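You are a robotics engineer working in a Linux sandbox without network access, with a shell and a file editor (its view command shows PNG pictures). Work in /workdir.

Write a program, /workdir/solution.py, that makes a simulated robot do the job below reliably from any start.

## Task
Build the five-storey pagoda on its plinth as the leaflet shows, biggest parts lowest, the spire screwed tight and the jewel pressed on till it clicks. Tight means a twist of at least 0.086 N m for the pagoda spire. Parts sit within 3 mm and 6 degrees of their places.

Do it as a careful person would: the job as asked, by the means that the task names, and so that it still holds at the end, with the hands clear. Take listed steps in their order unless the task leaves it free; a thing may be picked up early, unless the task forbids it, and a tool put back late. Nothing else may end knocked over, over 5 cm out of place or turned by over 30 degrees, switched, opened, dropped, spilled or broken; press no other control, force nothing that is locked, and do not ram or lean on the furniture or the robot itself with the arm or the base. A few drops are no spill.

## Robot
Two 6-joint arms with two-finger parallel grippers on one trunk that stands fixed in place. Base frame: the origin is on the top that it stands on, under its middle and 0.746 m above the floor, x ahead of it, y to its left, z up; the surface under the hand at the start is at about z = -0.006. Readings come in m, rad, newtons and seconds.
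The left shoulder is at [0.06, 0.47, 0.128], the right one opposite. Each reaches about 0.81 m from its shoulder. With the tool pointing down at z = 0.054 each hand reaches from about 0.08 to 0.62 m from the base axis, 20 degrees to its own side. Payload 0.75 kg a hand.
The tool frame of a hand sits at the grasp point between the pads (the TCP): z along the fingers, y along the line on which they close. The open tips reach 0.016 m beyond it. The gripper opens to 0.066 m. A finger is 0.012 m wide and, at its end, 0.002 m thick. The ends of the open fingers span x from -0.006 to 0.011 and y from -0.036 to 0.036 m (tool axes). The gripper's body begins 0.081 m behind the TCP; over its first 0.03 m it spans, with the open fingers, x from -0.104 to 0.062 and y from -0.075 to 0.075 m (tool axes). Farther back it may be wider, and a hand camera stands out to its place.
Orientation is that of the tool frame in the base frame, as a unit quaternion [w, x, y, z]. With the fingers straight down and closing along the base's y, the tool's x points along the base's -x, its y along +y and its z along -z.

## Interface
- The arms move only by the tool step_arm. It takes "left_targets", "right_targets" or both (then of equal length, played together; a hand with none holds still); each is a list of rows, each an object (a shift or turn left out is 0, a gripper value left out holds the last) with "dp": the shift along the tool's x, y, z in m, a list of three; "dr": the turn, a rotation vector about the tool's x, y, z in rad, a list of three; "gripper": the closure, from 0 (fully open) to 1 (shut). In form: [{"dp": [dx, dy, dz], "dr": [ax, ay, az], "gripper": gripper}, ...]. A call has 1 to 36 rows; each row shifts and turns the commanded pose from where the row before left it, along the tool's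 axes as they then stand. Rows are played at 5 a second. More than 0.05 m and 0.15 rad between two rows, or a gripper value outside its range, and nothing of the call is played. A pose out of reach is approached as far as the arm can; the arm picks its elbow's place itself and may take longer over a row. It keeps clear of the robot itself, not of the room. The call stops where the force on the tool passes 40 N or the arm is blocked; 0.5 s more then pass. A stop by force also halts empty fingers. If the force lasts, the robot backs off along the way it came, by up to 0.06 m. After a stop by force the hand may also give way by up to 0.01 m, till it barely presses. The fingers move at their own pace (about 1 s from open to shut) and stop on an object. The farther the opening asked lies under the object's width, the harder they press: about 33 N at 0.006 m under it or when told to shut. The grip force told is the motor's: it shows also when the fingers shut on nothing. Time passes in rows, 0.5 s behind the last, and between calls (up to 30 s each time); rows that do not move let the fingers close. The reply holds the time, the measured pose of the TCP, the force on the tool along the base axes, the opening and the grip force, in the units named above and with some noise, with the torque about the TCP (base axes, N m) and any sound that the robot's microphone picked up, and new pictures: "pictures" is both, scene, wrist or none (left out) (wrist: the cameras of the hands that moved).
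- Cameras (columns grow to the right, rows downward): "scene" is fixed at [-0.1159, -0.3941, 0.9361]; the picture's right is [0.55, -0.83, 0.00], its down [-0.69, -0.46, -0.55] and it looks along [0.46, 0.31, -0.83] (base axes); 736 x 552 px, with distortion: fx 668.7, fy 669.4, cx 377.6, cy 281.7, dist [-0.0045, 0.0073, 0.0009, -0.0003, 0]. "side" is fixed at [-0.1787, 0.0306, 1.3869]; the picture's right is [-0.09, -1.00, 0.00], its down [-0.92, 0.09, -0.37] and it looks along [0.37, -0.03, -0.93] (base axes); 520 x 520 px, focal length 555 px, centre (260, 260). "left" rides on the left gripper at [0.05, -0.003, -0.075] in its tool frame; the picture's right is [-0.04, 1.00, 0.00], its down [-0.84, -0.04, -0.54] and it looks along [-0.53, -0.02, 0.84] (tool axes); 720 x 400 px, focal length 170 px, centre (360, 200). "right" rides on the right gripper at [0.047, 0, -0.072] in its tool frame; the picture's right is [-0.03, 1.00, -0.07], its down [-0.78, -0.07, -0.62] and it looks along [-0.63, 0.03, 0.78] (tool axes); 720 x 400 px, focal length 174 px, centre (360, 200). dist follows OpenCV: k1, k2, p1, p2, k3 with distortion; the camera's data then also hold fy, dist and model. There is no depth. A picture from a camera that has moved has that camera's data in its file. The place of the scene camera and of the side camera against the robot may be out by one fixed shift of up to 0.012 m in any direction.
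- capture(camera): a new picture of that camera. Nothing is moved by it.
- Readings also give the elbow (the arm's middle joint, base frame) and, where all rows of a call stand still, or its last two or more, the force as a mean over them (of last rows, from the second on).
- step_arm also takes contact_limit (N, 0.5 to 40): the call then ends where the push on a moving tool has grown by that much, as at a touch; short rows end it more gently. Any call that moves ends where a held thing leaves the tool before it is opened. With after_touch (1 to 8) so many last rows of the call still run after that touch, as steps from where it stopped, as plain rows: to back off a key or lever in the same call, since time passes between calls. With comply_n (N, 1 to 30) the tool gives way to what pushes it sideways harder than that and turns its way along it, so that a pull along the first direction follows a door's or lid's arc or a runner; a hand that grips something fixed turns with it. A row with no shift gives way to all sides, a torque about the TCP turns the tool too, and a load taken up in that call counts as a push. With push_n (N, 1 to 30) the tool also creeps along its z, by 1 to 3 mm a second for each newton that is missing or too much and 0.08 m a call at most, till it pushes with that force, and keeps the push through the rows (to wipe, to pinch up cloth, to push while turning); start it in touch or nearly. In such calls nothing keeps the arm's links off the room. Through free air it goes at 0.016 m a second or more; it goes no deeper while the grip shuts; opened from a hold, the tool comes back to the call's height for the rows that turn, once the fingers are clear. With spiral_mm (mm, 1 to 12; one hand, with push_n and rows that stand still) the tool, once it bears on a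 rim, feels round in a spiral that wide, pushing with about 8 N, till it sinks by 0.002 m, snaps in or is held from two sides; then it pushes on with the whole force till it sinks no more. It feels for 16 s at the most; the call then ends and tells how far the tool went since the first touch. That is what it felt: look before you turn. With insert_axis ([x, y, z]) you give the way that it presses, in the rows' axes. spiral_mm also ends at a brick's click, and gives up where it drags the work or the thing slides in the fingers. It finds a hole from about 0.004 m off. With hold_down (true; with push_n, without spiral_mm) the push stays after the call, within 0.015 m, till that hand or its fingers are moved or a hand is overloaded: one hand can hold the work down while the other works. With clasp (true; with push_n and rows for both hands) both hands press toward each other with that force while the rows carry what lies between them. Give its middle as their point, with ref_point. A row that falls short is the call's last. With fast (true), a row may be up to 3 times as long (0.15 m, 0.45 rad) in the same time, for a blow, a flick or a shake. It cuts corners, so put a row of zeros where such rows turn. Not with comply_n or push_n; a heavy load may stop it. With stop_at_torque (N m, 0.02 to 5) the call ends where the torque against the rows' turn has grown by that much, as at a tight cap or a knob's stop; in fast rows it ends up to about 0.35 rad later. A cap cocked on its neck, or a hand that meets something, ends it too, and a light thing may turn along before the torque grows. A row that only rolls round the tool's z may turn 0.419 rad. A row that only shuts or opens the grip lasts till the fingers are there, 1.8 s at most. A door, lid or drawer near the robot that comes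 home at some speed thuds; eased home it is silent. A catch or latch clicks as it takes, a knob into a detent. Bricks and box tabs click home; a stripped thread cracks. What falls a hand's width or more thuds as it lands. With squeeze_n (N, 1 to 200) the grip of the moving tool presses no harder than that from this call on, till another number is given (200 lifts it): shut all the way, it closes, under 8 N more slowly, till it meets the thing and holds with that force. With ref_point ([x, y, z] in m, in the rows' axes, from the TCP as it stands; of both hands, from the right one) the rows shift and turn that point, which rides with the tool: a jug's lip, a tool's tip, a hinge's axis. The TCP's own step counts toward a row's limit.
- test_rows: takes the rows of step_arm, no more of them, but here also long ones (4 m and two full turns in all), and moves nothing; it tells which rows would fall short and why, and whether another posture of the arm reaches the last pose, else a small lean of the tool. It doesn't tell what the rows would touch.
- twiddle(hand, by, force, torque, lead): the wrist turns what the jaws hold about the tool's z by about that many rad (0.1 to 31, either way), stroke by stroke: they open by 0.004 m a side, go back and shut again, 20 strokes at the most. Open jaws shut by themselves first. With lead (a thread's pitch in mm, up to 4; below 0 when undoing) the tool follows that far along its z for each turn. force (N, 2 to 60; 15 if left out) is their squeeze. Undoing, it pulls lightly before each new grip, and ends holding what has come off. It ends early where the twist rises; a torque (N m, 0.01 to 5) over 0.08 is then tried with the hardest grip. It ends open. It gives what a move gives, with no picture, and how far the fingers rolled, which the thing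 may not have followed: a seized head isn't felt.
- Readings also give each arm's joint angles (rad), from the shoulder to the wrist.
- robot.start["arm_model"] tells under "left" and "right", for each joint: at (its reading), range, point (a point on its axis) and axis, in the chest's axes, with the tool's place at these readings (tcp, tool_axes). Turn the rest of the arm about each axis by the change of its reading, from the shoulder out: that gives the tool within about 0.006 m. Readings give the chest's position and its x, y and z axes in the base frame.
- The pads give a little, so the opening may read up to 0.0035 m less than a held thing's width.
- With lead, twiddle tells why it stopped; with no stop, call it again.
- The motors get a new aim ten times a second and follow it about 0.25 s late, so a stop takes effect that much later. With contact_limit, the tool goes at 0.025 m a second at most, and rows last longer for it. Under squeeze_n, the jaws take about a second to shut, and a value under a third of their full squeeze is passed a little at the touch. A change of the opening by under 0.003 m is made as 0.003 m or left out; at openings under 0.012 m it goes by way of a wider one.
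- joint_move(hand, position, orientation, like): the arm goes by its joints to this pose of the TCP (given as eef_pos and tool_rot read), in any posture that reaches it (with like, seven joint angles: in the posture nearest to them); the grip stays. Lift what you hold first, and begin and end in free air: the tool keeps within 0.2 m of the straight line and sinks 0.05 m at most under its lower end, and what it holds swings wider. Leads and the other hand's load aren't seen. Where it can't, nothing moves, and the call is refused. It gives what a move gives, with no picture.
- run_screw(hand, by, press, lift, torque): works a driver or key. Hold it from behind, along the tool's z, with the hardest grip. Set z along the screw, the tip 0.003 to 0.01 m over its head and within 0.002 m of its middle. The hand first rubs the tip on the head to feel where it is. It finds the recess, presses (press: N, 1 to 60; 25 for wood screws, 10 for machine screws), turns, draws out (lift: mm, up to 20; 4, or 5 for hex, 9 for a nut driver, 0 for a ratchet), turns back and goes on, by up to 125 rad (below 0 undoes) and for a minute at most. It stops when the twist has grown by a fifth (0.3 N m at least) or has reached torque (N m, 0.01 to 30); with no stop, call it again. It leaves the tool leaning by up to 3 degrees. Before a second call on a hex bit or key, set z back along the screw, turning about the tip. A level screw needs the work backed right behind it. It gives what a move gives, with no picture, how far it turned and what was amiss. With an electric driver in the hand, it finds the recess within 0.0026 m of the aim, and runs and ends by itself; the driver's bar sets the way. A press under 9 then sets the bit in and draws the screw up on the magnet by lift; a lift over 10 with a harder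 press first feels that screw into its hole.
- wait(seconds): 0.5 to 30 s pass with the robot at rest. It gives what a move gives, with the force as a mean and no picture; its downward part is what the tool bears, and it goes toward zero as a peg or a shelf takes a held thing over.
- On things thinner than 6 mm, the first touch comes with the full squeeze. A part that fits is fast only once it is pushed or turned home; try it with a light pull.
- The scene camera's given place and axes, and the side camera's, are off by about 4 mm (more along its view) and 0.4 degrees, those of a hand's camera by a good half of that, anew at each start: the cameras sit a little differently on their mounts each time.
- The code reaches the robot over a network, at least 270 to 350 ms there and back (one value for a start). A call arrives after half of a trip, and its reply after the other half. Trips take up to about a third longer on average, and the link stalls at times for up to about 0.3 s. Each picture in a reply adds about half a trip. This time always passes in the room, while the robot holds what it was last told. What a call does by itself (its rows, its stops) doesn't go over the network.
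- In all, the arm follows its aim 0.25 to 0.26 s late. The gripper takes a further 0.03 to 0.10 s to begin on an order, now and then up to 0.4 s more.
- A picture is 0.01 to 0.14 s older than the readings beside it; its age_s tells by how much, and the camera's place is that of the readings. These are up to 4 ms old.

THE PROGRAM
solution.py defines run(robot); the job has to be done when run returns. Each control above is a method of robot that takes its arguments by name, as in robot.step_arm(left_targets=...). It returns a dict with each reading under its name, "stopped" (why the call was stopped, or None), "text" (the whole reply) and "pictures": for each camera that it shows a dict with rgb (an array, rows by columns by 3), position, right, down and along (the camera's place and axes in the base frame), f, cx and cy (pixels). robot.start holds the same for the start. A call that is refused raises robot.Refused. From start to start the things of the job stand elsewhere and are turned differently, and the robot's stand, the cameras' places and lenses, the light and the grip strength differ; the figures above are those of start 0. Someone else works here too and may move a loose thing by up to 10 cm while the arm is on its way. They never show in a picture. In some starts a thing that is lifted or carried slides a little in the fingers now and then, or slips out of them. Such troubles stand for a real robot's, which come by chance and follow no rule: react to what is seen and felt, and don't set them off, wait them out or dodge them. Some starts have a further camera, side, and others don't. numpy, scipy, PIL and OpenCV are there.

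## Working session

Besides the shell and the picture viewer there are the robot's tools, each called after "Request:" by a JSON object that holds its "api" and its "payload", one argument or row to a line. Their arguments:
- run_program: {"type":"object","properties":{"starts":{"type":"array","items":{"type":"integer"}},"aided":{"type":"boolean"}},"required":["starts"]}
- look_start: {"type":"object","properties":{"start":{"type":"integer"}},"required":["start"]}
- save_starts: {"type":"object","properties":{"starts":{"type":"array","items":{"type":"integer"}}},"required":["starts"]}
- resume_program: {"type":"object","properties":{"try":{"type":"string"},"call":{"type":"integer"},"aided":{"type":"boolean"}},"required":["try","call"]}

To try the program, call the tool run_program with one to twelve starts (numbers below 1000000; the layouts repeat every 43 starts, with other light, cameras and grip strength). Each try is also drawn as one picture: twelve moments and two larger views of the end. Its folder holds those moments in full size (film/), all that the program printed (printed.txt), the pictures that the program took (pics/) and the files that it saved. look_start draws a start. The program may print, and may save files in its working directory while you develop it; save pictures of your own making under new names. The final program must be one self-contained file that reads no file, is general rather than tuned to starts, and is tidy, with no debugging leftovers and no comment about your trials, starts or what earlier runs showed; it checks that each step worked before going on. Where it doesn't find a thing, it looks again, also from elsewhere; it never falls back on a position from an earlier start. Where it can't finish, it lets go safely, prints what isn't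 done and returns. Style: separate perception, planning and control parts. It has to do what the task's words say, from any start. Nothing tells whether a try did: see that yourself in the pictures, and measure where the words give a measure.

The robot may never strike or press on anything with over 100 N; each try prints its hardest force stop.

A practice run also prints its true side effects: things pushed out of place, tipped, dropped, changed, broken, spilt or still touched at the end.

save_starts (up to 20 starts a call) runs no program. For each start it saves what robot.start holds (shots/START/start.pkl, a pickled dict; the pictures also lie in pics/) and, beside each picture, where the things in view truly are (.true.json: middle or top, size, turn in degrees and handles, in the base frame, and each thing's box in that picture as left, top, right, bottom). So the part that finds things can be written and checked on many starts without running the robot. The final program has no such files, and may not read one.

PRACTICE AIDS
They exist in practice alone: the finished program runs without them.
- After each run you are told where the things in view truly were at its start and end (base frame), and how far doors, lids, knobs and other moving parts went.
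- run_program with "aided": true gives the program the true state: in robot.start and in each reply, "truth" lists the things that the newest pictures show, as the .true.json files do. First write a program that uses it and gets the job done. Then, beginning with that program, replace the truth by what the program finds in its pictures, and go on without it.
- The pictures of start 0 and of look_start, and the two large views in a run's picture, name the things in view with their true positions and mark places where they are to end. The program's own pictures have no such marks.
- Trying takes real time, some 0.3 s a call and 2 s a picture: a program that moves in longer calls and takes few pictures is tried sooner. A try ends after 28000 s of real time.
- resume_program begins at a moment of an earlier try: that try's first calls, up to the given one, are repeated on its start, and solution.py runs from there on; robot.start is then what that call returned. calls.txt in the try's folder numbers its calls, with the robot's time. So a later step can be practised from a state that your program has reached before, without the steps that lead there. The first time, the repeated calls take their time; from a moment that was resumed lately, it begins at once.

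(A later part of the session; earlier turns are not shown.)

```bash
cd /workdir && ls src dev runs | head -120 && cat dev/harness.py && cat build.sh && cat solution.py
```

```text
dev:
__pycache__
ba0.py
ba1.py
dbg.py
dims.py
du.py
ed.py
edge.py
ex.py
exp_jewel.py
faces.py
feas.py
feas2.py
felt.py
final_040.py
fing.py
fit0.py
flip.py
fp.py
harness.py
jb.py
jb2.py
job0.py
jw.py
kin0.py
lib.py
lib_old.py
lows.py
murk.py
ortho.py
pk.py
pl.py
probe.py
probe2.py
probe3.py
probe4.py
probe5.py
probe6.py
probe7.py
qv.py
raw.py
reg.py
rig.py
screen.npy
screen.py
show.py
spev.py
spev2.py
spq.py
spt.py
src_037
src_040
src_old
t1.py
t10.py
t2.py
t3.py
t4.py
t5.py
t6.py
t7.py
t8.py
t9.py
tight.py
tq.py
wrapper.py

runs:
004_start0
005_start0
006_start0
007_start1
007_start10
007_start8
008_start0
009_start0
010_start0
011_start0
012_start0
013_start0
014_start0
015_start0
016_start0
017_start0
018_start0
019_start0
020_start0
021_start0
022_start0
023_start0
024_start0
025_start0
026_start0
027_start0
028_start0
029_start0
030_start0
031_start0
032_start2
032_start3
032_start7
033_start1
033_start12
033_start18
033_start2
033_start23
033_start25
033_start3
033_start4
033_start6
033_start9
034_start5
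035_start5
036_start29
037_start47
037_start48
037_start51
037_start54
037_start65
from rig import *
import gzip,traceback,resource
PX=[None]
def say(*a):
    px=PX[0]; print(' ',*a,file=px.f,flush=True); print(px.n,*a,file=open('say.txt','a'))
def err(E,p):
    T=PX[0].T
    if tname(p) not in T or p not in E.values: return ''
    t=T[tname(p)]; return '%s%s %.0f/%d'%(short(p),((E.middle(p)-t['centre'])*1000).round(1),angle(E.pose(p)[:3,2],Z)/DEG,t['tilt'])
def wrapm(cls,name,after=None,before=None):
    f=getattr(cls,name)
    def g(s,*a,**k):
        if before: before(s,*a,**k)
        r=f(s,*a,**k)
        if after: after(s,r,*a,**k)
        return r
    g.__name__=name; setattr(cls,name,g)
def seen(S): return ' '.join('%s:%d/%d'%(short(p),q*10,c) for p,(q,c) in S.seen.items())
def pre_follow(S,focus=()):
    pic=S.picture; px=PX[0]
    with gzip.open('v%03d.pk'%px.n,'wb',1) as f:
        shot=dict(px.last['pictures'][S.hand]); g=pic.rgb.reshape(-1,3).sum(0,dtype=float)/shot['rgb'].reshape(-1,3).sum(0); shot['rgb']=cv2.imencode('.png',shot['rgb'])[1]
        pickle.dump((S.estimate,S.hand,shot,g,pic.table_warmth,focus),f)
def post_follow(S,r,focus=()): say('look',S.hand[0],seen(S),'|',*[err(S.estimate,p)+('' if p in S.seen else ' UNSEEN') for p in focus])
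wrapm(Sight,'follow_all',post_follow,pre_follow)
wrapm(Sight,'search',lambda S,r,parts,doubted=(): say('search',*[err(S.estimate,p) or short(p) for p in parts if p in S.seen],'| not',*[short(p) for p in parts if p not in S.seen]))
wrapm(Arm,'settle',lambda A,r,goal,al,carried=np.eye(4),tries=5: say('settle',(A.miss(goal,carried)*1000).round(1),'b %.1f'%A.bearing))
wrapm(Arm,'lower',lambda A,r,goal,carried,*a: say('lower',(A.miss(goal,carried)*1000).round(1),'b %.1f'%A.bearing))
wrapm(Arm,'press',lambda A,r,goal,carried,*a: say('press',(A.miss(goal,carried)*1000).round(1),A.lift,'snap'*(JEWEL in A.estimate.fastened)))
wrapm(Planner,'pick',lambda P,k: say('pick',k.hand and (round(k.cost,1),k.hand,round(np.arctan2(-k.grip[2,0],-k.grip[2,2])/DEG),round(k.gap*1000),k.interim is not None and k.interim[:3,3])))
wrapm(Arm,'permits',lambda A,r,g: say('permits',r))
wrapm(Finisher,'inspect',lambda s,r,*a: say('inspect',*tw(s.estimate)))
wrapm(Planner,'strokes',lambda P,k: say('strokes',k and (k.hand,np.array(k[1:])/DEG)))
wrapm(Stacker,'take',lambda s,r,part,pick,**k: say('held',(untwist(s.estimate.values[part]@pick.grip)*1000).round(1),'gap',round((s.estimate.gaps[pick.hand]-part.hold_width*s.estimate.scale)*1000,1)))
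def tw(E):
    T=PX[0].T; return np.round([E.winding(p)/DEG for p in ROOFS]),[round(wrap(T[tname(p)]['yaw']-T['pagoda plinth']['yaw'],90)) for p in PARTS[1:11] if T],T and (T['pagoda plinth']['yaw'],T['pagoda spire']['yaw'],T['pagoda spire']['foot_top_z']),'h %.1f'%((E.pose(SPIRE)[2,3]-E.pose(ROOFS[4])[2,3]-ROOFS[4].seat*E.scale)*1000)
wrapm(Finisher,'stroke',lambda s,r,k,h,t: say('stroke',np.diff(h)/DEG,t,r))
wrapm(Finisher,'watch',lambda s,r,*a: say('watch',*tw(s.estimate)))
def post_survey(s,r,*a):
    E=s.estimate; say('scale %.3f'%E.scale,s.body.gains,s.body.table_warmths,*[err(E,p)+';' for p in PARTS]); L=E.fixtures['leaflet'][1]; say('leaflet',apply(L,X*.096),heading(L[:,0])/DEG-90,PX[0].T.get('pagoda leaflet'))
wrapm(Scout,'survey',post_survey)
def pre_attempt(s,name,action,*a):
    say('STEP',name,*a,'t',PX[0].__dict__.get('last',{}).get('time_s')); pickle.dump((PX[0],(s,)),gzip.open('c%03d.ck'%PX[0].n,'wb',1))
    if STOP[0] and STOP[0] in name: raise KeyboardInterrupt
wrapm(Job,'attempt',None,pre_attempt)
STOP=[None]
def lprint(*a): say('PRINT',*a); print(PX[0].n,*[str(x)[-70:] for x in a])
lib.print=lprint
def go(robot,ck=None,stop=None):
    STOP[0]=stop; t0=time.time()
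    if ck:
        px,(job,)=pickle.load(gzip.open('/workdir/runs/'+ck+'.ck')); n,T=px.n,px.T; px.__init__(robot); px.n=n; px.T={**T,**px.T}; PX[0]=px
    else: PX[0]=px=Proxy(robot); job=Job(px)
    try: job.work()
    except KeyboardInterrupt: pass
    except Exception: say(traceback.format_exc()); print(traceback.format_exc()[-300:])
    print(px.n,'calls %.0f min cpu %.0f s %d MB'%((time.time()-t0)/60,time.process_time(),resource.getrusage(0).ru_maxrss/1000))
#!/bin/bash
# joins src/*.py into lib.py (dev import) ; "final" also writes solution.py
cd /workdir; python3 - "$@" <<'P'
import glob,sys
s='\n\n'.join(open(f).read() for f in sorted(glob.glob('src/*.py')))
open('dev/lib.py','w').write(s)
if 'final' in sys.argv: open('solution.py','w').write(s)
P
import sys; sys.path.insert(0,'/workdir/dev')
from harness import *
def run(robot): go(robot)
```

```bash
cd /workdir && cat src/60_job.py
```

```text
# ======================================================================================================
# The job: finding the parts
# ======================================================================================================

FAR, NEAR = 0.29, 0.14  # distances of the camera for a sweep and for a close look


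def nearest_hand(place):
    return HANDS[int(place[1] < 0)]


def swerve(attempt):
    """An angle by which views differ from one attempt to the next."""
    return 40 * DEG * np.sin(2.4 * attempt)


class Scout:
    """Takes the cameras to where they find what is asked for."""

    LOOKOUTS = np.array(box((0.06, 0.2, 0.34, 0.48), (-0.48, -0.3, -0.1, 0.1, 0.3, 0.48), (0,)))
    STANDS = np.array(box(np.arange(0.3, 0.72, 0.012), np.arange(-0.3, 0.3, 0.02), np.arange(-30, 31, 4) * DEG))

    def __init__(self, body):
        self.body, self.estimate = body, body.estimate
        self.votes, self.surveyed = np.zeros(len(self.STANDS)), False
        self.kit = np.zeros(3)  # about where the small parts lay at first

    def glance(self, hand, *how, **more):
        """A view that may be out of the arm's reach; then it gives None."""
        try:
            return self.body.view(hand, *how, **more)
        except Setback:
            return None

    def survey(self, attempt):
        """Finds the plinth, the leaflet, the boards and the parts, and learns the arms' errors on the way."""
        for hand in sorted(HANDS, key=lambda hand: -self.estimate.tool(hand)[2, 3]):
            self.body.park(hand)
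        for hand, side in zip(HANDS, (1, -1)):
            self.calibrate(hand, side, attempt)
            for ahead in 0.08, 0.24, 0.38, 0.5:
                sight = self.glance(hand, [ahead, 0.28 * side, 0], FAR, side * max(0, 0.45 - ahead) * 3, 0)
                if sight:
                    self.note_leaflet(sight)
                    sight.take_stock()
                    for part in SPIRE, JEWEL:
                        if part not in self.estimate.values and (part is SPIRE or SPIRE in self.estimate.values):
                            sight.search([part])
                    sight.map_boards()
        self.kit = np.mean([self.estimate.middle(part) for part in self.estimate.known() if part.kind != "roof"], 0)
        for part in PARTS[:-1]:  # the jewel is in nobody's way, and is easier to find on a cleared table
            if part not in self.estimate.values:
                self.find(part)
        self.surveyed = True

    def calibrate(self, hand, side, attempt):
        """Looks at the plinth from several sides. Its grey stone also tells the camera's colour cast."""
        body, estimate = self.body, self.estimate
        for ahead, across in box((0.28, 0.18, 0.38), (0.08, -0.03, 0.2)):
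            sight = self.glance(hand, [ahead, across * side, 0], FAR, side * 50 * DEG + swerve(attempt))
            if sight:
                sight.fit_fingers()
                sight.search([PLINTH])
                if PLINTH in sight.seen:
                    break
        else:
            raise Setback("the plinth was not found")
        cast = STONE_COLOUR / np.median(sight.colours_of(STONE), 0)
        body.gains[hand] = body.gains[hand] * cast / cast.mean() ** 0.6
        warmths = [[body.table_warmths[hand]]]
        for aside, tilt, distance in (50 * side, 15, 0.22), (0, 40, 0.26), (-50 * side, 15, 0.22):
            sight = self.glance(hand, estimate.middle(PLINTH), distance, aside * DEG, tilt * DEG)
            if sight:
                sight.fit_fingers()
                sight.search([PLINTH])
                self.votes += sight.leaflet_votes(self.STANDS)
                warmths.append(sight.table_warmths())
        body.table_warmths[hand] = np.median(np.concatenate(warmths))

    def note_leaflet(self, sight):
        self.votes += sight.leaflet_votes(self.STANDS)
        x, y, yaw = self.STANDS[self.votes.argmax()]
        self.estimate.fixtures["leaflet"] = LEAFLET, frame(turn(Z * yaw), [x, y, self.estimate.table])

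    def find(self, part, attempt=0, last=None):
        """Looks for a loose part where it was last and then all over the table, closely at whatever may be it."""
        estimate, examined = self.estimate, np.zeros((0, 3))
        last = self.kit * [0.7, 1, 0] if last is None else last
        for place in [last, *sorted(self.LOOKOUTS, key=lambda place: norm(place - last))]:
            sight = self.glance(nearest_hand(place), place, FAR - 0.03 * (attempt % 3), swerve(attempt) * 2)
            if not sight:
                continue
            sight.take_stock()
            for spot in [] if part in sight.seen else sight.spots(part)[:3]:
                if part not in estimate.values and (norm(examined - spot, axis=1) > 0.03).all():
                    examined = np.vstack([examined, spot])
                    self.examine(part, spot, attempt)
            if part in estimate.values:
                return

    def examine(self, part, spot, attempt):
        """Recognises a part afresh from close by and from two sides. Gives up once nothing like it shows there."""
        self.estimate.forget(part)
        hand, distance, sightings = nearest_hand(spot), NEAR + 0.8 * part.shape.radius, 0
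        for aside, tilt in np.array([(50, 25), (-50, 25), (0, 0)]) * DEG:
            sight = self.glance(hand, spot, distance, aside + swerve(attempt), tilt, focus=[part])
            if sight:
                sight.search([part])
                sight.map_boards()
                if part in sight.seen:
                    sightings, spot = sightings + 1, self.estimate.middle(part)
                if sightings > 1 or not (sightings or any(norm(best - spot) < 0.03 for best in sight.spots(part)[:1])):
                    return

    def study(self, part, attempt):
        """Makes sure of a loose part's pose before a grip is chosen."""
        estimate = self.estimate
        last = estimate.middle(part) * [1, 1, 0] if part in estimate.values else None
        if last is not None:
            self.examine(part, last + Z * (estimate.table + 0.01), attempt)
        if part not in estimate.values:
            self.find(part, attempt, last)
        if part not in estimate.values:
            raise Setback(f"the {part.name} was not found")
        if part is JEWEL:
            estimate.rest(part)

    def tower_views(self, attempt):
        """Looks at the tower's top from several sides, and seeks the tower where it isn't seen at once."""
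        estimate = self.estimate
        for aside in np.array([35, -35, 0, 70]) * DEG:
            top = estimate.tower[-1]
            sight = self.glance(self.body.working or HANDS[0], estimate.seat()[:3, 3], 0.12 if top.round else 0.18,
                                aside + swerve(attempt), (45 if top.round else 25) * DEG, focus=[top])
            if sight:
                for part in [part for part in estimate.tower if not part.round][:-3:-1]:
                    if not set(estimate.tower) & set(sight.seen):
                        sight.search([part], estimate.tower)
                yield sight

    def check_tower(self, attempt, coming=None):
        """Counts what is on the tower: also the coming part if it sits there after all, but none that has left."""
        estimate, sightings = self.estimate, Counter()
        last = estimate.values.pop(coming, None)
        for sight in self.tower_views(attempt):
            sightings.update(list(sight.seen))
            if coming:
                estimate.expect_on_tower(coming, spread(0.7, 1.5))
                sight.follow(coming, False)
                if coming in sight.seen and estimate.count_in(coming):
                    return
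                estimate.forget(coming)
            if sightings[estimate.tower[-1]] > bool(coming):
                break
        if last is not None:
            estimate.locate(coming, last)
        if not any(sightings[part] for part in estimate.tower):
            raise Setback("the tower was not found")
        while not sightings[estimate.tower[-1]]:
            estimate.tower.pop()


# ======================================================================================================
# The job: building
# ======================================================================================================

class Stacker:
    """Takes a part from where it lies and puts it on the tower."""

    # Where a hole is felt for: ahead and sideways. The camera is least sure along its view.
    ASIDES = np.array([(0, 0), (0, 0), (1.4, 0), (-1.4, 0), (0, 1.2), (0, -1.2), (2.7, 0), (-2.7, 0)]) * MM

    def __init__(self, body, scout):
        self.body, self.scout, self.estimate = body, scout, body.estimate
        self.lay = np.eye(4)  # how the part in the hand lay before
        self.snags = []

    def add(self, part, attempt):
        if attempt:
            self.scout.check_tower(attempt, part)
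        if len(self.estimate.tower) != PARTS.index(part):
            return
        if attempt or part.round or part not in self.estimate.values:
            self.scout.study(part, attempt)
        permits = functools.partial(self.body.permits, spare=0.004 if attempt % 3 < 2 else 0)
        pick = Planner(self.estimate, part, attempt, permits, self.snags).pick()
        if pick.hand is None:
            raise Setback(f"the fingers can't get at the {part.name}")
        self.take(part, pick, wary=attempt < 2)
        if pick.interim is None:
            self.put_on(part, pick.hand, attempt)
        else:
            self.lay_down(part, pick.hand, pick.interim @ pick.grip)

    def take(self, part, pick, wary):
        body, estimate, arm = self.body, self.estimate, self.body.arms[pick.hand]
        hover = 0.009 if part.round else 0.002  # the tips feel their way down from here

        def goal(back=0.0):
            return shift(Z * min(back, hover) / 2) @ stance(estimate, part) @ pick.grip @ shift(-back * Z)

        def check(strictly):
            sight = body.look(pick.hand, [part])
            if strictly:
                sight.take_stock()
            if (strictly and part not in sight.seen) or norm(untwist(inverse(planned) @ goal()) * TWIST_LEVERS) > 0.03:
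                raise Setback(f"the {part.name} is not where it was")
            joints = estimate.joints_for(pick.hand, goal())
            if joints is None or Surroundings(estimate, pick.hand, [part]).clearance(joints, pick.gap) < -MM:
                raise Setback(f"the way to the {part.name} is no longer free")

        planned = goal()
        arm.open_to(pick.gap)
        body.bring(pick.hand, goal() @ STAND_OFF)
        check(True)
        arm.glide(goal(0.015), 0.01)
        arm.settle(goal(0.015), leeway(1.5, 3, 1, 1), tries=2)
        check(wary)
        arm.glide(shift(hover * Z) @ goal(), 0.004)
        if part.round:
            arm.settle(shift(hover * Z) @ goal(), leeway(0.8, 2, 1.2, 1.5), PAD_MIDDLE, tries=3)
            arm.lower(goal(), PAD_MIDDLE, MM, 0.0035)
        else:
            arm.settle(goal(), leeway(1, 1, 1.2, 1.5), PAD_MIDDLE)
        if norm(arm.miss(goal(), PAD_MIDDLE)[:3]) > (3 if part.round else 4.5) * MM:
            self.snags += [apply(arm.tool, TIP_CORNERS.mean(0) + Y * side * pick.gap / 2) for side in (-1, 1)]
            arm.glide(shift(0.012 * Z) @ arm.tool, 0.004, free=False)
            raise Setback(f"the fingers didn't get down to the {part.name}")
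        self.lay = stance(estimate, part)
        along_pads = untwist(inverse(arm.tool) @ goal()) * [1, 0, 1, 0, 1, 0]
        arm.open_to(0)
        excess, allowed = arm.gap + 1.1 * MM - part.hold_width * estimate.scale, (3 if part.round else 1.8) * MM
        if excess < -allowed or (excess > allowed and pick.interim is None):
            raise Setback(f"the fingers shut to {arm.gap / MM:.0f} mm, which doesn't suit the {part.name}")
        estimate.attach(part, pick.hand, twist(along_pads) @ inverse(pick.grip))
        arm.glide(lifted(arm.tool), 0.008)
        body.look(pick.hand, [part])

    def put_on(self, part, hand, attempt):
        body, estimate, arm = self.body, self.estimate, self.body.arms[hand]

        def goal(height=0.0, aside=(0, 0)):
            tool = estimate.seat(yaw) @ inverse(estimate.values[part])
            return shift(turn(Z * (heading(tool[:, 1]) - np.pi / 2)) @ [*aside, height]) @ tool

        def check(*focus):
            if body.look(hand, focus).misses_tower() and attempt % 3 < 2:
                raise Setback("the tower is not where it was")

        cost, yaw = Planner(estimate, part, attempt).seat(hand, inverse(estimate.values[part]))
        if cost == np.inf:
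            raise Setback(f"the {part.name} can't go on the tower as it is held")
        peg = peg_height(estimate)
        home = part.proud + min((peg - part.proud) / 2, 0.005)  # a part that stops under this height has gone on
        body.bring(hand, Surroundings(estimate, hand, HANDS).peek(goal(peg + 0.025), body.pictures[hand]))
        check(part, estimate.tower[-1])
        for aside in self.ASIDES:
            arm.glide(goal(peg + 0.014), 0.012)
            arm.glide(goal(peg + 0.005), 0.004)
            arm.settle(goal(peg + 0.004), leeway(1, 2, 0.6, 0.6), estimate.values[part])
            check(part)
            arm.settle(goal(peg + 0.002, aside), leeway(0.5, 1.5, 0.9, 0.9), estimate.values[part])
            left = arm.lower(goal(0, aside), estimate.values[part], peg - 0.004, 0.002)
            if left < peg - 0.004:
                left = arm.lower(goal(0, aside), estimate.values[part], part.proud + 0.8 * MM, 0.005)
            if not home < left < peg + 0.004:
                break
            estimate.shake_tower()
        if left > home:
            raise Setback(f"the {part.name} didn't go on")
        self.let_go(part, hand)
        estimate.shake_tower()
        if part not in body.look(hand, [part]).seen or not estimate.count_in(part):
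            raise Setback(f"the {part.name} wasn't seen to sit on the tower")

    def let_go(self, part, hand):
        arm = self.body.arms[hand]
        self.estimate.release(part, spread(1, 1.5))
        arm.open_to(arm.gap + (0.022 if part.round else 0.016))
        arm.glide(arm.tool @ STAND_OFF, 0.008)

    def lay_down(self, part, hand, goal):
        arm = self.body.arms[hand]
        self.body.bring(hand, lifted(goal))
        arm.glide(shift(0.008 * Z) @ goal, 0.008)
        arm.lower(goal, PAD_MIDDLE, -0.004, 0.0025)
        self.let_go(part, hand)

    def free_hands(self):
        """After a setback: lays down what a hand holds, or else opens it and draws it back."""
        for hand, arm in self.body.arms.items():
            part = self.estimate.held_by(hand)
            if part:
                arm.glide(shift(0.03 * Z) @ arm.tool, 0.006)
                grip = inverse(self.estimate.values[part])
                places = Planner(self.estimate, part).resting_places(hand, grip, self.lay)
                self.lay_down(part, hand, next(places, self.lay) @ grip)
            elif hand == self.body.working:
                arm.open_to(arm.gap + 0.016)
                arm.glide(arm.tool @ STAND_OFF, 0.01)


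class Finisher:
    """Screws the spire tight, squares the tower up again and presses the jewel home."""

    # N m: the growth that stops a stroke, and the reading (with the joints' friction in it) of slipping fingers
    SNUG, TIGHT = (0.06, 0.135), (0.11, 0.19)
    HARDEST_PRESS = 33  # N

    def __init__(self, body, scout):
        self.body, self.scout, self.estimate = body, scout, body.estimate
        self.snug = self.square = self.inspected = False

    def expect(self, part, attempt):
        if attempt:
            self.scout.check_tower(attempt)
        if part not in self.estimate.tower:
            raise Setback(f"the {part.name} is no longer on the tower")

    def straddle(self, attempt):
        """Brings open fingers round the spire from the side."""
        self.expect(SPIRE, attempt)
        estimate, strokes = self.estimate, Planner(self.estimate, SPIRE, attempt).strokes()
        if strokes is None:
            raise Setback("no hand can turn the spire where it stands")
        arm = self.body.arms[strokes.hand]
        arm.open_to(0.048)
        self.body.bring(strokes.hand, self.beside(strokes))
        if SPIRE not in self.body.look(strokes.hand, [SPIRE]).seen:
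            raise Setback("the spire is not where it was")
        arm.glide(screwing_pose(estimate, strokes.middle, strokes.tilt), 0.012)
        return strokes

    def beside(self, strokes):
        return (shift(turn(Z * strokes.middle) @ [-0.045, 0, 0.01])
                @ screwing_pose(self.estimate, strokes.middle, strokes.tilt))

    def swing(self, strokes, to, **options):
        """Swings the tool round the spire's axis to the heading `to`."""
        arm, estimate = self.body.arms[strokes.hand], self.estimate
        now = strokes.middle + wrap(heading(arm.tool[:, 1]) - np.pi / 2 - strokes.middle)
        path = [estimate.joints_for(strokes.hand, screwing_pose(estimate, yaw, strokes.tilt))
                for yaw in np.linspace(now, to, int(abs(to - now) / (5 * DEG)) + 2)[1:]]
        return arm.follow([joints for joints in path if joints is not None], 0.04, **options)

    def stroke(self, strokes, headings, stopping, slipping):
        """Grips the spire at the first heading, turns it through the others and lets go. Tells whether it resisted."""
        arm = self.body.arms[strokes.hand]
        self.swing(strokes, headings[0])
        arm.settle(shift(MM * Z) @ screwing_pose(self.estimate, headings[0], strokes.tilt), leeway(1.5, 2, 2, 5),
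                   PAD_MIDDLE, tries=2)
        arm.open_to(0)
        if abs(arm.gap - SPIRE.hold_width) > 4 * MM:
            raise Setback("the fingers missed the spire")
        reply = [self.swing(strokes, to, free=False, stop_at_torque=stopping) for to in headings[1:]][-1]
        rolled_out = arm.gap < SPIRE.hold_width - 4 * MM
        arm.open_to(0.045)
        return bool(reply["stopped"]) or reply[f"{strokes.hand}_wrist_torque"][2] > slipping or rolled_out

    def withdraw(self, strokes):
        self.swing(strokes, strokes.middle)
        self.body.arms[strokes.hand].glide(self.beside(strokes), 0.015)

    def watch(self, hand, winding=None):
        """Looks at the tower after a stroke, expecting its top roof to be wound by some angle."""
        if winding is None:
            self.estimate.shake_tower()
        else:
            self.estimate.wind_tower(winding)
        self.estimate.loosen(SPIRE, spread([0, 0, 0.7], 0))
        if not set(self.estimate.tower) & set(self.body.look(hand).seen):
            raise Setback("the tower is not where it was")

    def run_down(self, strokes):
        """Turns the spire in long strokes till it resists."""
        for count in range(int(7 * 360 * DEG / (strokes.first - strokes.last))):
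            resisted = self.stroke(strokes, (strokes.first, strokes.last), *self.SNUG)
            if resisted or count % 4 == 0:
                self.watch(strokes.hand, -7 * DEG if self.estimate.winding(ROOFS[-1]) > -3 * DEG else None)
            if resisted:
                self.snug = self.estimate.daylight(SPIRE) < 0.6 * MM
                return
        self.withdraw(strokes)
        raise Setback("the spire keeps turning")

    def tighten(self, attempt):
        """Once the spire is snug only short strokes follow, so that it can't roll far in slipping fingers. It is
        tight when it has resisted twice, or has outlasted more strokes than the thread that was left could take."""
        strokes, resisted = self.straddle(attempt), 0
        for _ in range(8):
            if not self.snug:
                self.run_down(strokes)
            for count in range(18):
                resisted += self.stroke(strokes, strokes.middle + np.array([17, -17]) * DEG, *self.TIGHT)
                self.snug |= resisted > 0
                self.watch(strokes.hand)
                if resisted == 2 or (count and not self.snug):
                    break
            if self.snug:
                self.estimate.fastened.add(SPIRE)
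                self.snug = self.square = False
                break
        self.withdraw(strokes)

    def twist_left(self):
        return max(abs(self.estimate.winding(roof)) for roof in ROOFS)

    def square_up(self, attempt):
        """Screwing winds the storeys round within their play. The upper joints give first, so the spire is turned
        back too far, to reach the lower ones, and is then rocked to the middle."""
        strokes = self.straddle(attempt)
        windings = np.r_[self.estimate.winding(ROOFS[-1]), np.array([6.5, -3, 0]) * DEG]
        self.stroke(strokes, strokes.middle + windings, *self.SNUG)
        self.withdraw(strokes)
        self.watch(strokes.hand, 0.0)
        self.square = self.twist_left() < (3.6 + 0.1 * attempt ** 2) * DEG

    def inspect(self, attempt):
        self.estimate.shake_tower()
        self.scout.check_tower(attempt)
        self.square = self.twist_left() < min(4.8 + 0.4 * attempt, 6) * DEG
        self.inspected = self.square and JEWEL in self.estimate.tower

    def press_jewel(self, attempt):
        """Presses on the jewel's tip with the backs of the shut fingers, harder and harder till it clicks."""
        self.expect(JEWEL, attempt)
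        body, estimate = self.body, self.estimate
        cost, hand, yaw = Planner(estimate, JEWEL, attempt).press()
        if cost == np.inf:
            raise Setback("no hand can press on the jewel where it stands")
        arm = body.arms[hand]

        def goal(height=0.0):
            return shift(height * Z) @ pressing_pose(estimate, yaw)

        arm.open_to(0.04)
        body.bring(hand, goal(0.02) @ shift(-0.03 * Z))
        if not {SPIRE, JEWEL} & set(body.look(hand, [SPIRE]).seen):
            raise Setback("the spire is not where it was")
        arm.open_to(0)
        arm.glide(goal(0.012), 0.008)
        arm.settle(goal(0.006), leeway(0.8, 2, 1.5, 1.5), PRESS_POINT, 4)
        arm.lower(goal(), PRESS_POINT, -0.006, 0.002)
        for _ in range(16):
            if JEWEL in estimate.fastened or arm.lift > self.HARDEST_PRESS or arm.miss(goal(), PRESS_POINT)[2] > 0.006:
                break
            arm.press(goal(), PRESS_POINT, 3)
        arm.glide(goal(0.015), 0.004, free=False)
        arm.glide(arm.tool @ STAND_OFF, 0.015)


class Job:
    """Works through the leaflet's steps, trying each again after a setback."""

    TRIES = 9

    def __init__(self, robot):
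        self.body = Body(robot)
        self.scout = Scout(self.body)
        self.stacker, self.finisher = Stacker(self.body, self.scout), Finisher(self.body, self.scout)

    def open_steps(self):
        estimate, finisher = self.body.estimate, self.finisher
        adding = [(part in estimate.tower, f"put the {part.name} on", functools.partial(self.stacker.add, part))
                  for part in PARTS[1:]]
        steps = [(self.scout.surveyed, "find the parts", self.scout.survey), *adding[:-1],
                 (SPIRE in estimate.fastened, "screw the spire tight", finisher.tighten),
                 (finisher.square, "square the storeys up", finisher.square_up), adding[-1],
                 (JEWEL in estimate.fastened, "press the jewel till it clicks", finisher.press_jewel),
                 (finisher.inspected, "inspect the pagoda", finisher.inspect)]
        return [(name, action) for done, name, action in steps if not done]

    def attempt(self, name, action, *arguments):
        try:
            action(*arguments)
        except Setback as setback:
            print(f"Trying to {name}: {setback}.")
            return False
        return True

    def work(self):
        tries = Counter()
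        while self.open_steps() and tries[self.open_steps()[0][0]] < self.TRIES:
            name, action = self.open_steps()[0]
            if self.body.estimate.holders or not self.attempt(name, action, tries[name]):
                self.attempt("free the hands", self.stacker.free_hands)
            tries[name] += 1
        if self.body.working:
            self.attempt("clear the hands", self.body.park, self.body.working)
        left = [name for name, _ in self.open_steps()]
        print("Not done: " + "; ".join(left) + "." if left else "The pagoda is built.")


def run(robot):
    Job(robot).work()
```

```bash
cd /workdir && sed -i "s/lambda s,r,k,h,t: say('stroke'/lambda s,r,k,h,*t: say('stroke'/" dev/harness.py && ./build.sh && cat src/50_control.py
```

```text
# ======================================================================================================
# Control
# ======================================================================================================

class Setback(Exception):
    """A step did not work out."""


def leeway(side_mm, up_mm, tilt_deg, yaw_deg):
    return np.array([side_mm * MM, side_mm * MM, up_mm * MM, tilt_deg * DEG, tilt_deg * DEG, yaw_deg * DEG])


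def timing(length, pace):
    """How far along a way each row gets, speeding up to `pace` metres a row and slowing down again."""
    for count in itertools.count(2):
        steps = np.minimum(pace, 0.003 + 0.007 * np.minimum(np.arange(count), np.arange(count)[::-1]))
        if steps.sum() >= length:
            return np.cumsum(steps) * length / steps.sum()


class Arm:
    """Drives one arm. Rows move a commanded pose, which each joint follows only across a band of slack."""

    HALF_SLACK = np.array([3.2, 10, 4.5, 1.5, 2, 2]) * 1e-3
    FRICTION = np.array([0.07, 0.4, 0.38, 0.04, 0.06, 0.04])  # N m, as it shows in the force readings
    STIFFNESS = np.array([85, 300, 230, 85, 200, 20])  # N m a radian
    ROW_LIMITS = 0.049, 0.149
    SHIFT_SCATTER, TURN_SCATTER = 0.3 * MM, 3e-3  # of where a call lands; the second only if its rows turn

    def __init__(self, robot, estimate, hand):
        self.robot, self.estimate, self.hand = robot, estimate, hand
        self.link = estimate.links[hand]
        self.command = self.link.forward(self.joints)
        self.slack = self.HALF_SLACK.copy()
        self.slack_cov = np.array([np.diag([0.01, 0.25 * half]) ** 2 for half in self.slack])  # middle, half width
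        self.random = np.random.default_rng(0)
        self.lift = 0.0

    @property
    def joints(self):
        return self.estimate.joints[self.hand]

    @property
    def tool(self):
        return self.estimate.tool(self.hand)

    @property
    def gap(self):
        return self.estimate.gaps[self.hand]

    @property
    def bearing(self):
        """How hard something pushes the tool up, beyond what the joints' friction can account for."""
        pose, slopes = self.link.jacobian(self.joints)
        return self.lift - np.abs(np.linalg.solve(slopes, np.r_[pose[2, :3], 0, 0, 0])) @ self.FRICTION

    def ask(self, control, rows, **options):
        try:
            return control(**{f"{self.hand}_targets": rows}, **options)
        except self.robot.Refused as refusal:
            raise Setback(f"a call was refused ({refusal})") from refusal

    def call(self, rows, **options):
        reply = self.ask(self.robot.step_arm, rows, **options)
        self.estimate.read(reply)
        self.lift = reply[f"{self.hand}_ft_force"][2]
        self.estimate.hear(reply.get("heard") or "")
        reply["cut short"] = bool(reply["stopped"]) or "out of reach" in reply["text"]
        if reply["cut short"]:
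            self.anchor()
        load = self.estimate.held_by(self.hand)
        if load and self.gap < 0.8 * load.hold_width - 2 * MM:
            self.estimate.release(load, spread(20, 30))
            raise Setback(f"the {load.name} slipped out of the fingers")
        return reply

    def anchor(self):
        """After a call that was cut short, the command stands about where the arm does."""
        self.command = self.link.forward(self.joints)
        self.slack_cov[:, 0, 0] = 0.01 ** 2

    def lead(self):
        """How far the command is ahead of each joint, and the joints' answer to a twist of the tool."""
        pose, slopes = self.link.jacobian(self.joints)
        answer = np.linalg.inv(slopes)
        return answer @ untwist(inverse(pose) @ self.command), answer

    def play(self, poses, free=True, **options):
        """Commands a list of poses, one for each row. A move through free air teaches the slack."""
        before, rows = self.joints, []
        for pose in poses:
            count = int(max(norm(untwist(inverse(self.command) @ pose).reshape(2, 3), axis=1) / self.ROW_LIMITS)) + 1
            for left in range(count, 0, -1):
                step = (untwist(inverse(self.command) @ pose) / left).round(4)
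                self.command = self.command @ twist(step)
                rows.append({"dp": step[:3].tolist(), "dr": step[3:].tolist()})
        for first in range(0, len(rows), 36):
            reply = self.call(rows[first:first + 36], **options)
            if reply["cut short"]:
                return reply
        if free and self.bearing < 2.5:
            self.learn(self.joints - before, free, any(any(row["dr"]) for row in rows))
        return reply

    def learn(self, moved, ways, turned):
        """A joint that was dragged has come to rest at the trailing edge of its band."""
        lead, answer = self.lead()
        if ways is True:
            ways = np.where(np.abs(moved) > 0.0012, np.sign(moved), np.sign(lead) * (np.abs(lead) > self.slack))
        scatter = (answer ** 2 @ np.repeat([self.SHIFT_SCATTER, self.TURN_SCATTER * turned], 3) ** 2) + 0.0005 ** 2
        self.slack_cov += np.diag([0.004, 0.001]) ** 2 * min(1, moved @ moved + 0.01)
        middles = np.zeros(6)
        for i in np.flatnonzero(ways):
            slope = np.array([-1, ways[i]])
            gain = self.slack_cov[i] @ slope / (slope @ self.slack_cov[i] @ slope + scatter[i])
            middles[i], growth = gain * (lead[i] - ways[i] * self.slack[i])
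            self.slack[i] = np.clip(self.slack[i] + growth, 0.3 * self.HALF_SLACK[i], 2 * self.HALF_SLACK[i])
            self.slack_cov[i] -= np.outer(gain, slope @ self.slack_cov[i])
        self.command = self.command @ twist(np.linalg.solve(answer, middles))

    def follow(self, path, pace, free=True, **options):
        """Goes through a list of joint angles at about `pace` metres a row, easing in and out."""
        before = self.joints
        path = np.array([before, *path])
        marks = np.r_[0, np.cumsum(norm(np.diff(path, axis=0) * JOINT_LEVERS, axis=1) + 1e-9)]
        targets = np.array([np.interp(timing(marks[-1], pace), marks, column) for column in path.T]).T
        changes = np.diff(np.vstack([before, targets]), axis=0)
        ways = np.sign(changes) * (np.ptp(path, axis=0) > 0.0015)
        return self.play([self.link.forward(aim) for aim in targets + ways * self.slack],
                         free and tuple(ways[-1]), **options)

    def glide(self, goal, pace, **options):
        """Takes the tool along a straight line, as far as the arm reaches."""
        start, path = self.tool, [self.joints]
        count = int(norm(untwist(inverse(start) @ goal) * TWIST_LEVERS) / 0.01) + 1
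        for share in np.arange(1, count + 1) / count:
            joints = self.estimate.joints_for(self.hand, between(start, goal, share))
            if joints is None or not self.link.allows(joints, 0.02) or np.abs(joints - path[-1]).max() > 1:
                break
            path.append(joints)
        return self.follow(path, pace, **options)

    def miss(self, goal, carried):
        """How far a frame that rides on the tool is from where the goal would put it, along the base axes."""
        now = self.tool @ carried
        return adjoint(frame(now[:3, :3])) @ untwist(inverse(now) @ goal @ carried)

    def nudge(self, goal, carried, allowed, free=True):
        """One small shift without a turn: the one that the slack model expects to land nearest to the goal."""
        lead, answer = self.lead()
        miss = self.miss(goal, carried) / allowed
        slopes = (adjoint(frame((self.tool @ carried)[:3, :3]) @ inverse(carried)) @ np.linalg.inv(answer)
                  / allowed[:, None])
        chance = self.random.normal(size=(12, 15))
        chance = np.vstack([chance, -chance])
        bands = np.einsum("jab,njb->nja", np.linalg.cholesky(self.slack_cov), chance[:, 3:].reshape(-1, 6, 2))
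        slack, best = np.abs(self.slack + bands[..., 1]), np.zeros((1, 3))
        lead = np.clip(lead + bands[..., 0], -slack, slack) + chance[:, :3] * self.SHIFT_SCATTER @ answer[:, :3].T
        for width in 0.008, 0.003, 0.001, 0.0004:
            steps = (best + width * self.random.normal(size=(1000 // len(best), *best.shape))).reshape(-1, 3)
            leads = lead + (steps @ answer[:, :3].T)[:, None]
            left = miss - (leads - np.clip(leads, -slack, slack)) @ slopes.T
            best = steps[np.argsort((left ** 2).mean((1, 2)) + 200 * (steps ** 2).sum(1))[:10]]
        return self.play([self.command @ shift(best[0] * share) for share in (0.6, 1)], free)

    def settle(self, goal, allowed, carried=np.eye(4), tries=5):
        """Corrects until a frame that rides on the tool is within `allowed` (a twist in base axes), or is borne."""
        for _ in range(tries):
            miss = self.miss(goal, carried) / allowed
            if max(norm(miss[:3]), norm(miss[3:])) < 1 or self.bearing > 2.5:
                return
            if norm(miss[3:]) < 1:
                self.nudge(goal, carried, allowed)
            else:
                self.glide(goal, 0.005)

    def lower(self, goal, carried, lowest, step):
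        """Goes straight down over a goal, step by step, till something bears the tool or it is at the height
        `lowest`. Gives the height over the goal that is left."""
        height = -self.miss(goal, carried)[2]
        for _ in range(int((height - lowest) / step) + 8):
            if height < lowest:
                break
            aim = shift(Z * max(lowest - 0.0015, height - step)) @ goal
            reply = self.nudge(aim, carried, leeway(0.5, 0.8, 1.2, 1.2), free=False)
            before, height = height, -self.miss(goal, carried)[2]
            if reply["cut short"] or self.bearing > (1.8 if before - height < 0.7 * MM else 6):
                break
        else:
            self.anchor()  # near its own body the robot cuts small steps short without a word
        return height

    def press(self, goal, carried, more):
        """Presses down harder by `more` newtons, and stays over the goal while the joints give."""
        slopes = adjoint(frame((self.tool @ carried)[:3, :3]) @ inverse(carried)) @ self.link.jacobian(self.joints)[1]
        change = (0.8 * np.linalg.solve(slopes, self.miss(goal, carried) * [1, 1, 0, 1, 1, 1])
                  - more * slopes[2] / self.STIFFNESS)
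        aim = self.link.solve(self.command)
        return self.play([self.link.forward(aim + change * share) for share in (0.5, 1)], free=False)

    def permits(self, goal):
        """Asks the robot whether it would let the tool go to a pose, with the fingers as they are."""
        target = self.estimate.joints_for(self.hand, goal)
        if target is None:
            return False
        poses = [self.command, *map(self.link.forward, np.linspace(self.joints, target, 4)[1:])]
        steps = [untwist(inverse(before) @ after).tolist() for before, after in zip(poses, poses[1:])]
        reply = self.ask(self.robot.test_rows, [{"dp": step[:3], "dr": step[3:]} for step in steps])
        return "fall short" not in reply["text"]

    def open_to(self, gap):
        return self.call([{"gripper": float(np.clip(1 - gap / FULL_GAP, 0, 1))}])


class Body:
    """Both arms with their cameras. One arm works at a time while the other waits out of its way."""

    def __init__(self, robot):
        self.estimate = Estimate(robot.start)
        self.arms = {hand: Arm(robot, self.estimate, hand) for hand in HANDS}
        self.pictures = {hand: Picture(robot.start["pictures"][hand]) for hand in HANDS}
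        self.gains, self.table_warmths, self.working = {}, dict.fromkeys(HANDS, 0.5), None
        for hand, picture in self.pictures.items():
            colours = Sight(self.estimate, hand, picture).colours_of(FINGER)
            self.gains[hand] = FINGER_COLOUR / colours[colours.sum(1) <= np.percentile(colours.sum(1), 60)].mean(0)

    def look(self, hand, focus=()):
        """Takes a picture and follows the known parts in it. Those in `focus` may have moved."""
        shot = self.arms[hand].call([{}], pictures="wrist")["pictures"][hand]
        self.estimate.let_slide(hand)
        sight = Sight(self.estimate, hand, Picture(shot, self.gains[hand], self.table_warmths[hand]))
        sight.follow_all(focus)
        return sight

    def permits(self, hand, tool, gap, spare):
        """Whether the robot lets a hand come to a pose near the arm's own foot, with some way to spare."""
        arm = self.arms[hand]
        inward = (arm.link.foot - tool[:3, 3]) * [1, 1, 0]
        if norm(inward) > 0.27:
            return True
        if abs(arm.gap - gap) > 0.004:
            arm.open_to(gap)
        return arm.permits(shift(spare * (unit(inward) - 0.75 * Z)) @ tool)

    def travel(self, hand, joints):
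        if joints is None:
            raise Setback(f"the {hand} arm can't reach there")
        if self.working == other_hand(hand):
            self.park(self.working)
        self.working = hand
        path = Surroundings(self.estimate, hand).route(joints)
        if path is None:
            raise Setback(f"the {hand} arm has no clear way")
        if self.arms[hand].follow(path, 0.022 if self.estimate.held_by(hand) else 0.032)["stopped"]:
            raise Setback(f"the {hand} arm was stopped on its way")

    def bring(self, hand, tool):
        self.travel(hand, self.estimate.joints_for(hand, tool))

    def park(self, hand):
        link = self.estimate.links[hand]
        self.travel(hand, link.solve(frame(pointing(0), link.shoulder + [0.24, 0, 0.14])))
        self.working = None

    def view(self, hand, target, distance, aside=0.0, tilt=10 * DEG, focus=()):
        """Looks at a target from some distance, turned by `aside` from the way out from the shoulder."""
        around = Surroundings(self.estimate, hand, HANDS)
        self.travel(hand, around.viewpoint(np.array(target), distance, around.outward(target) + aside, tilt,
                                           lowest=min(0.11, 0.45 * distance)))
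        if self.arms[hand].gap < 0.05 and not self.estimate.held_by(hand):
            self.arms[hand].open_to(FULL_GAP)
        return self.look(hand, focus)
```

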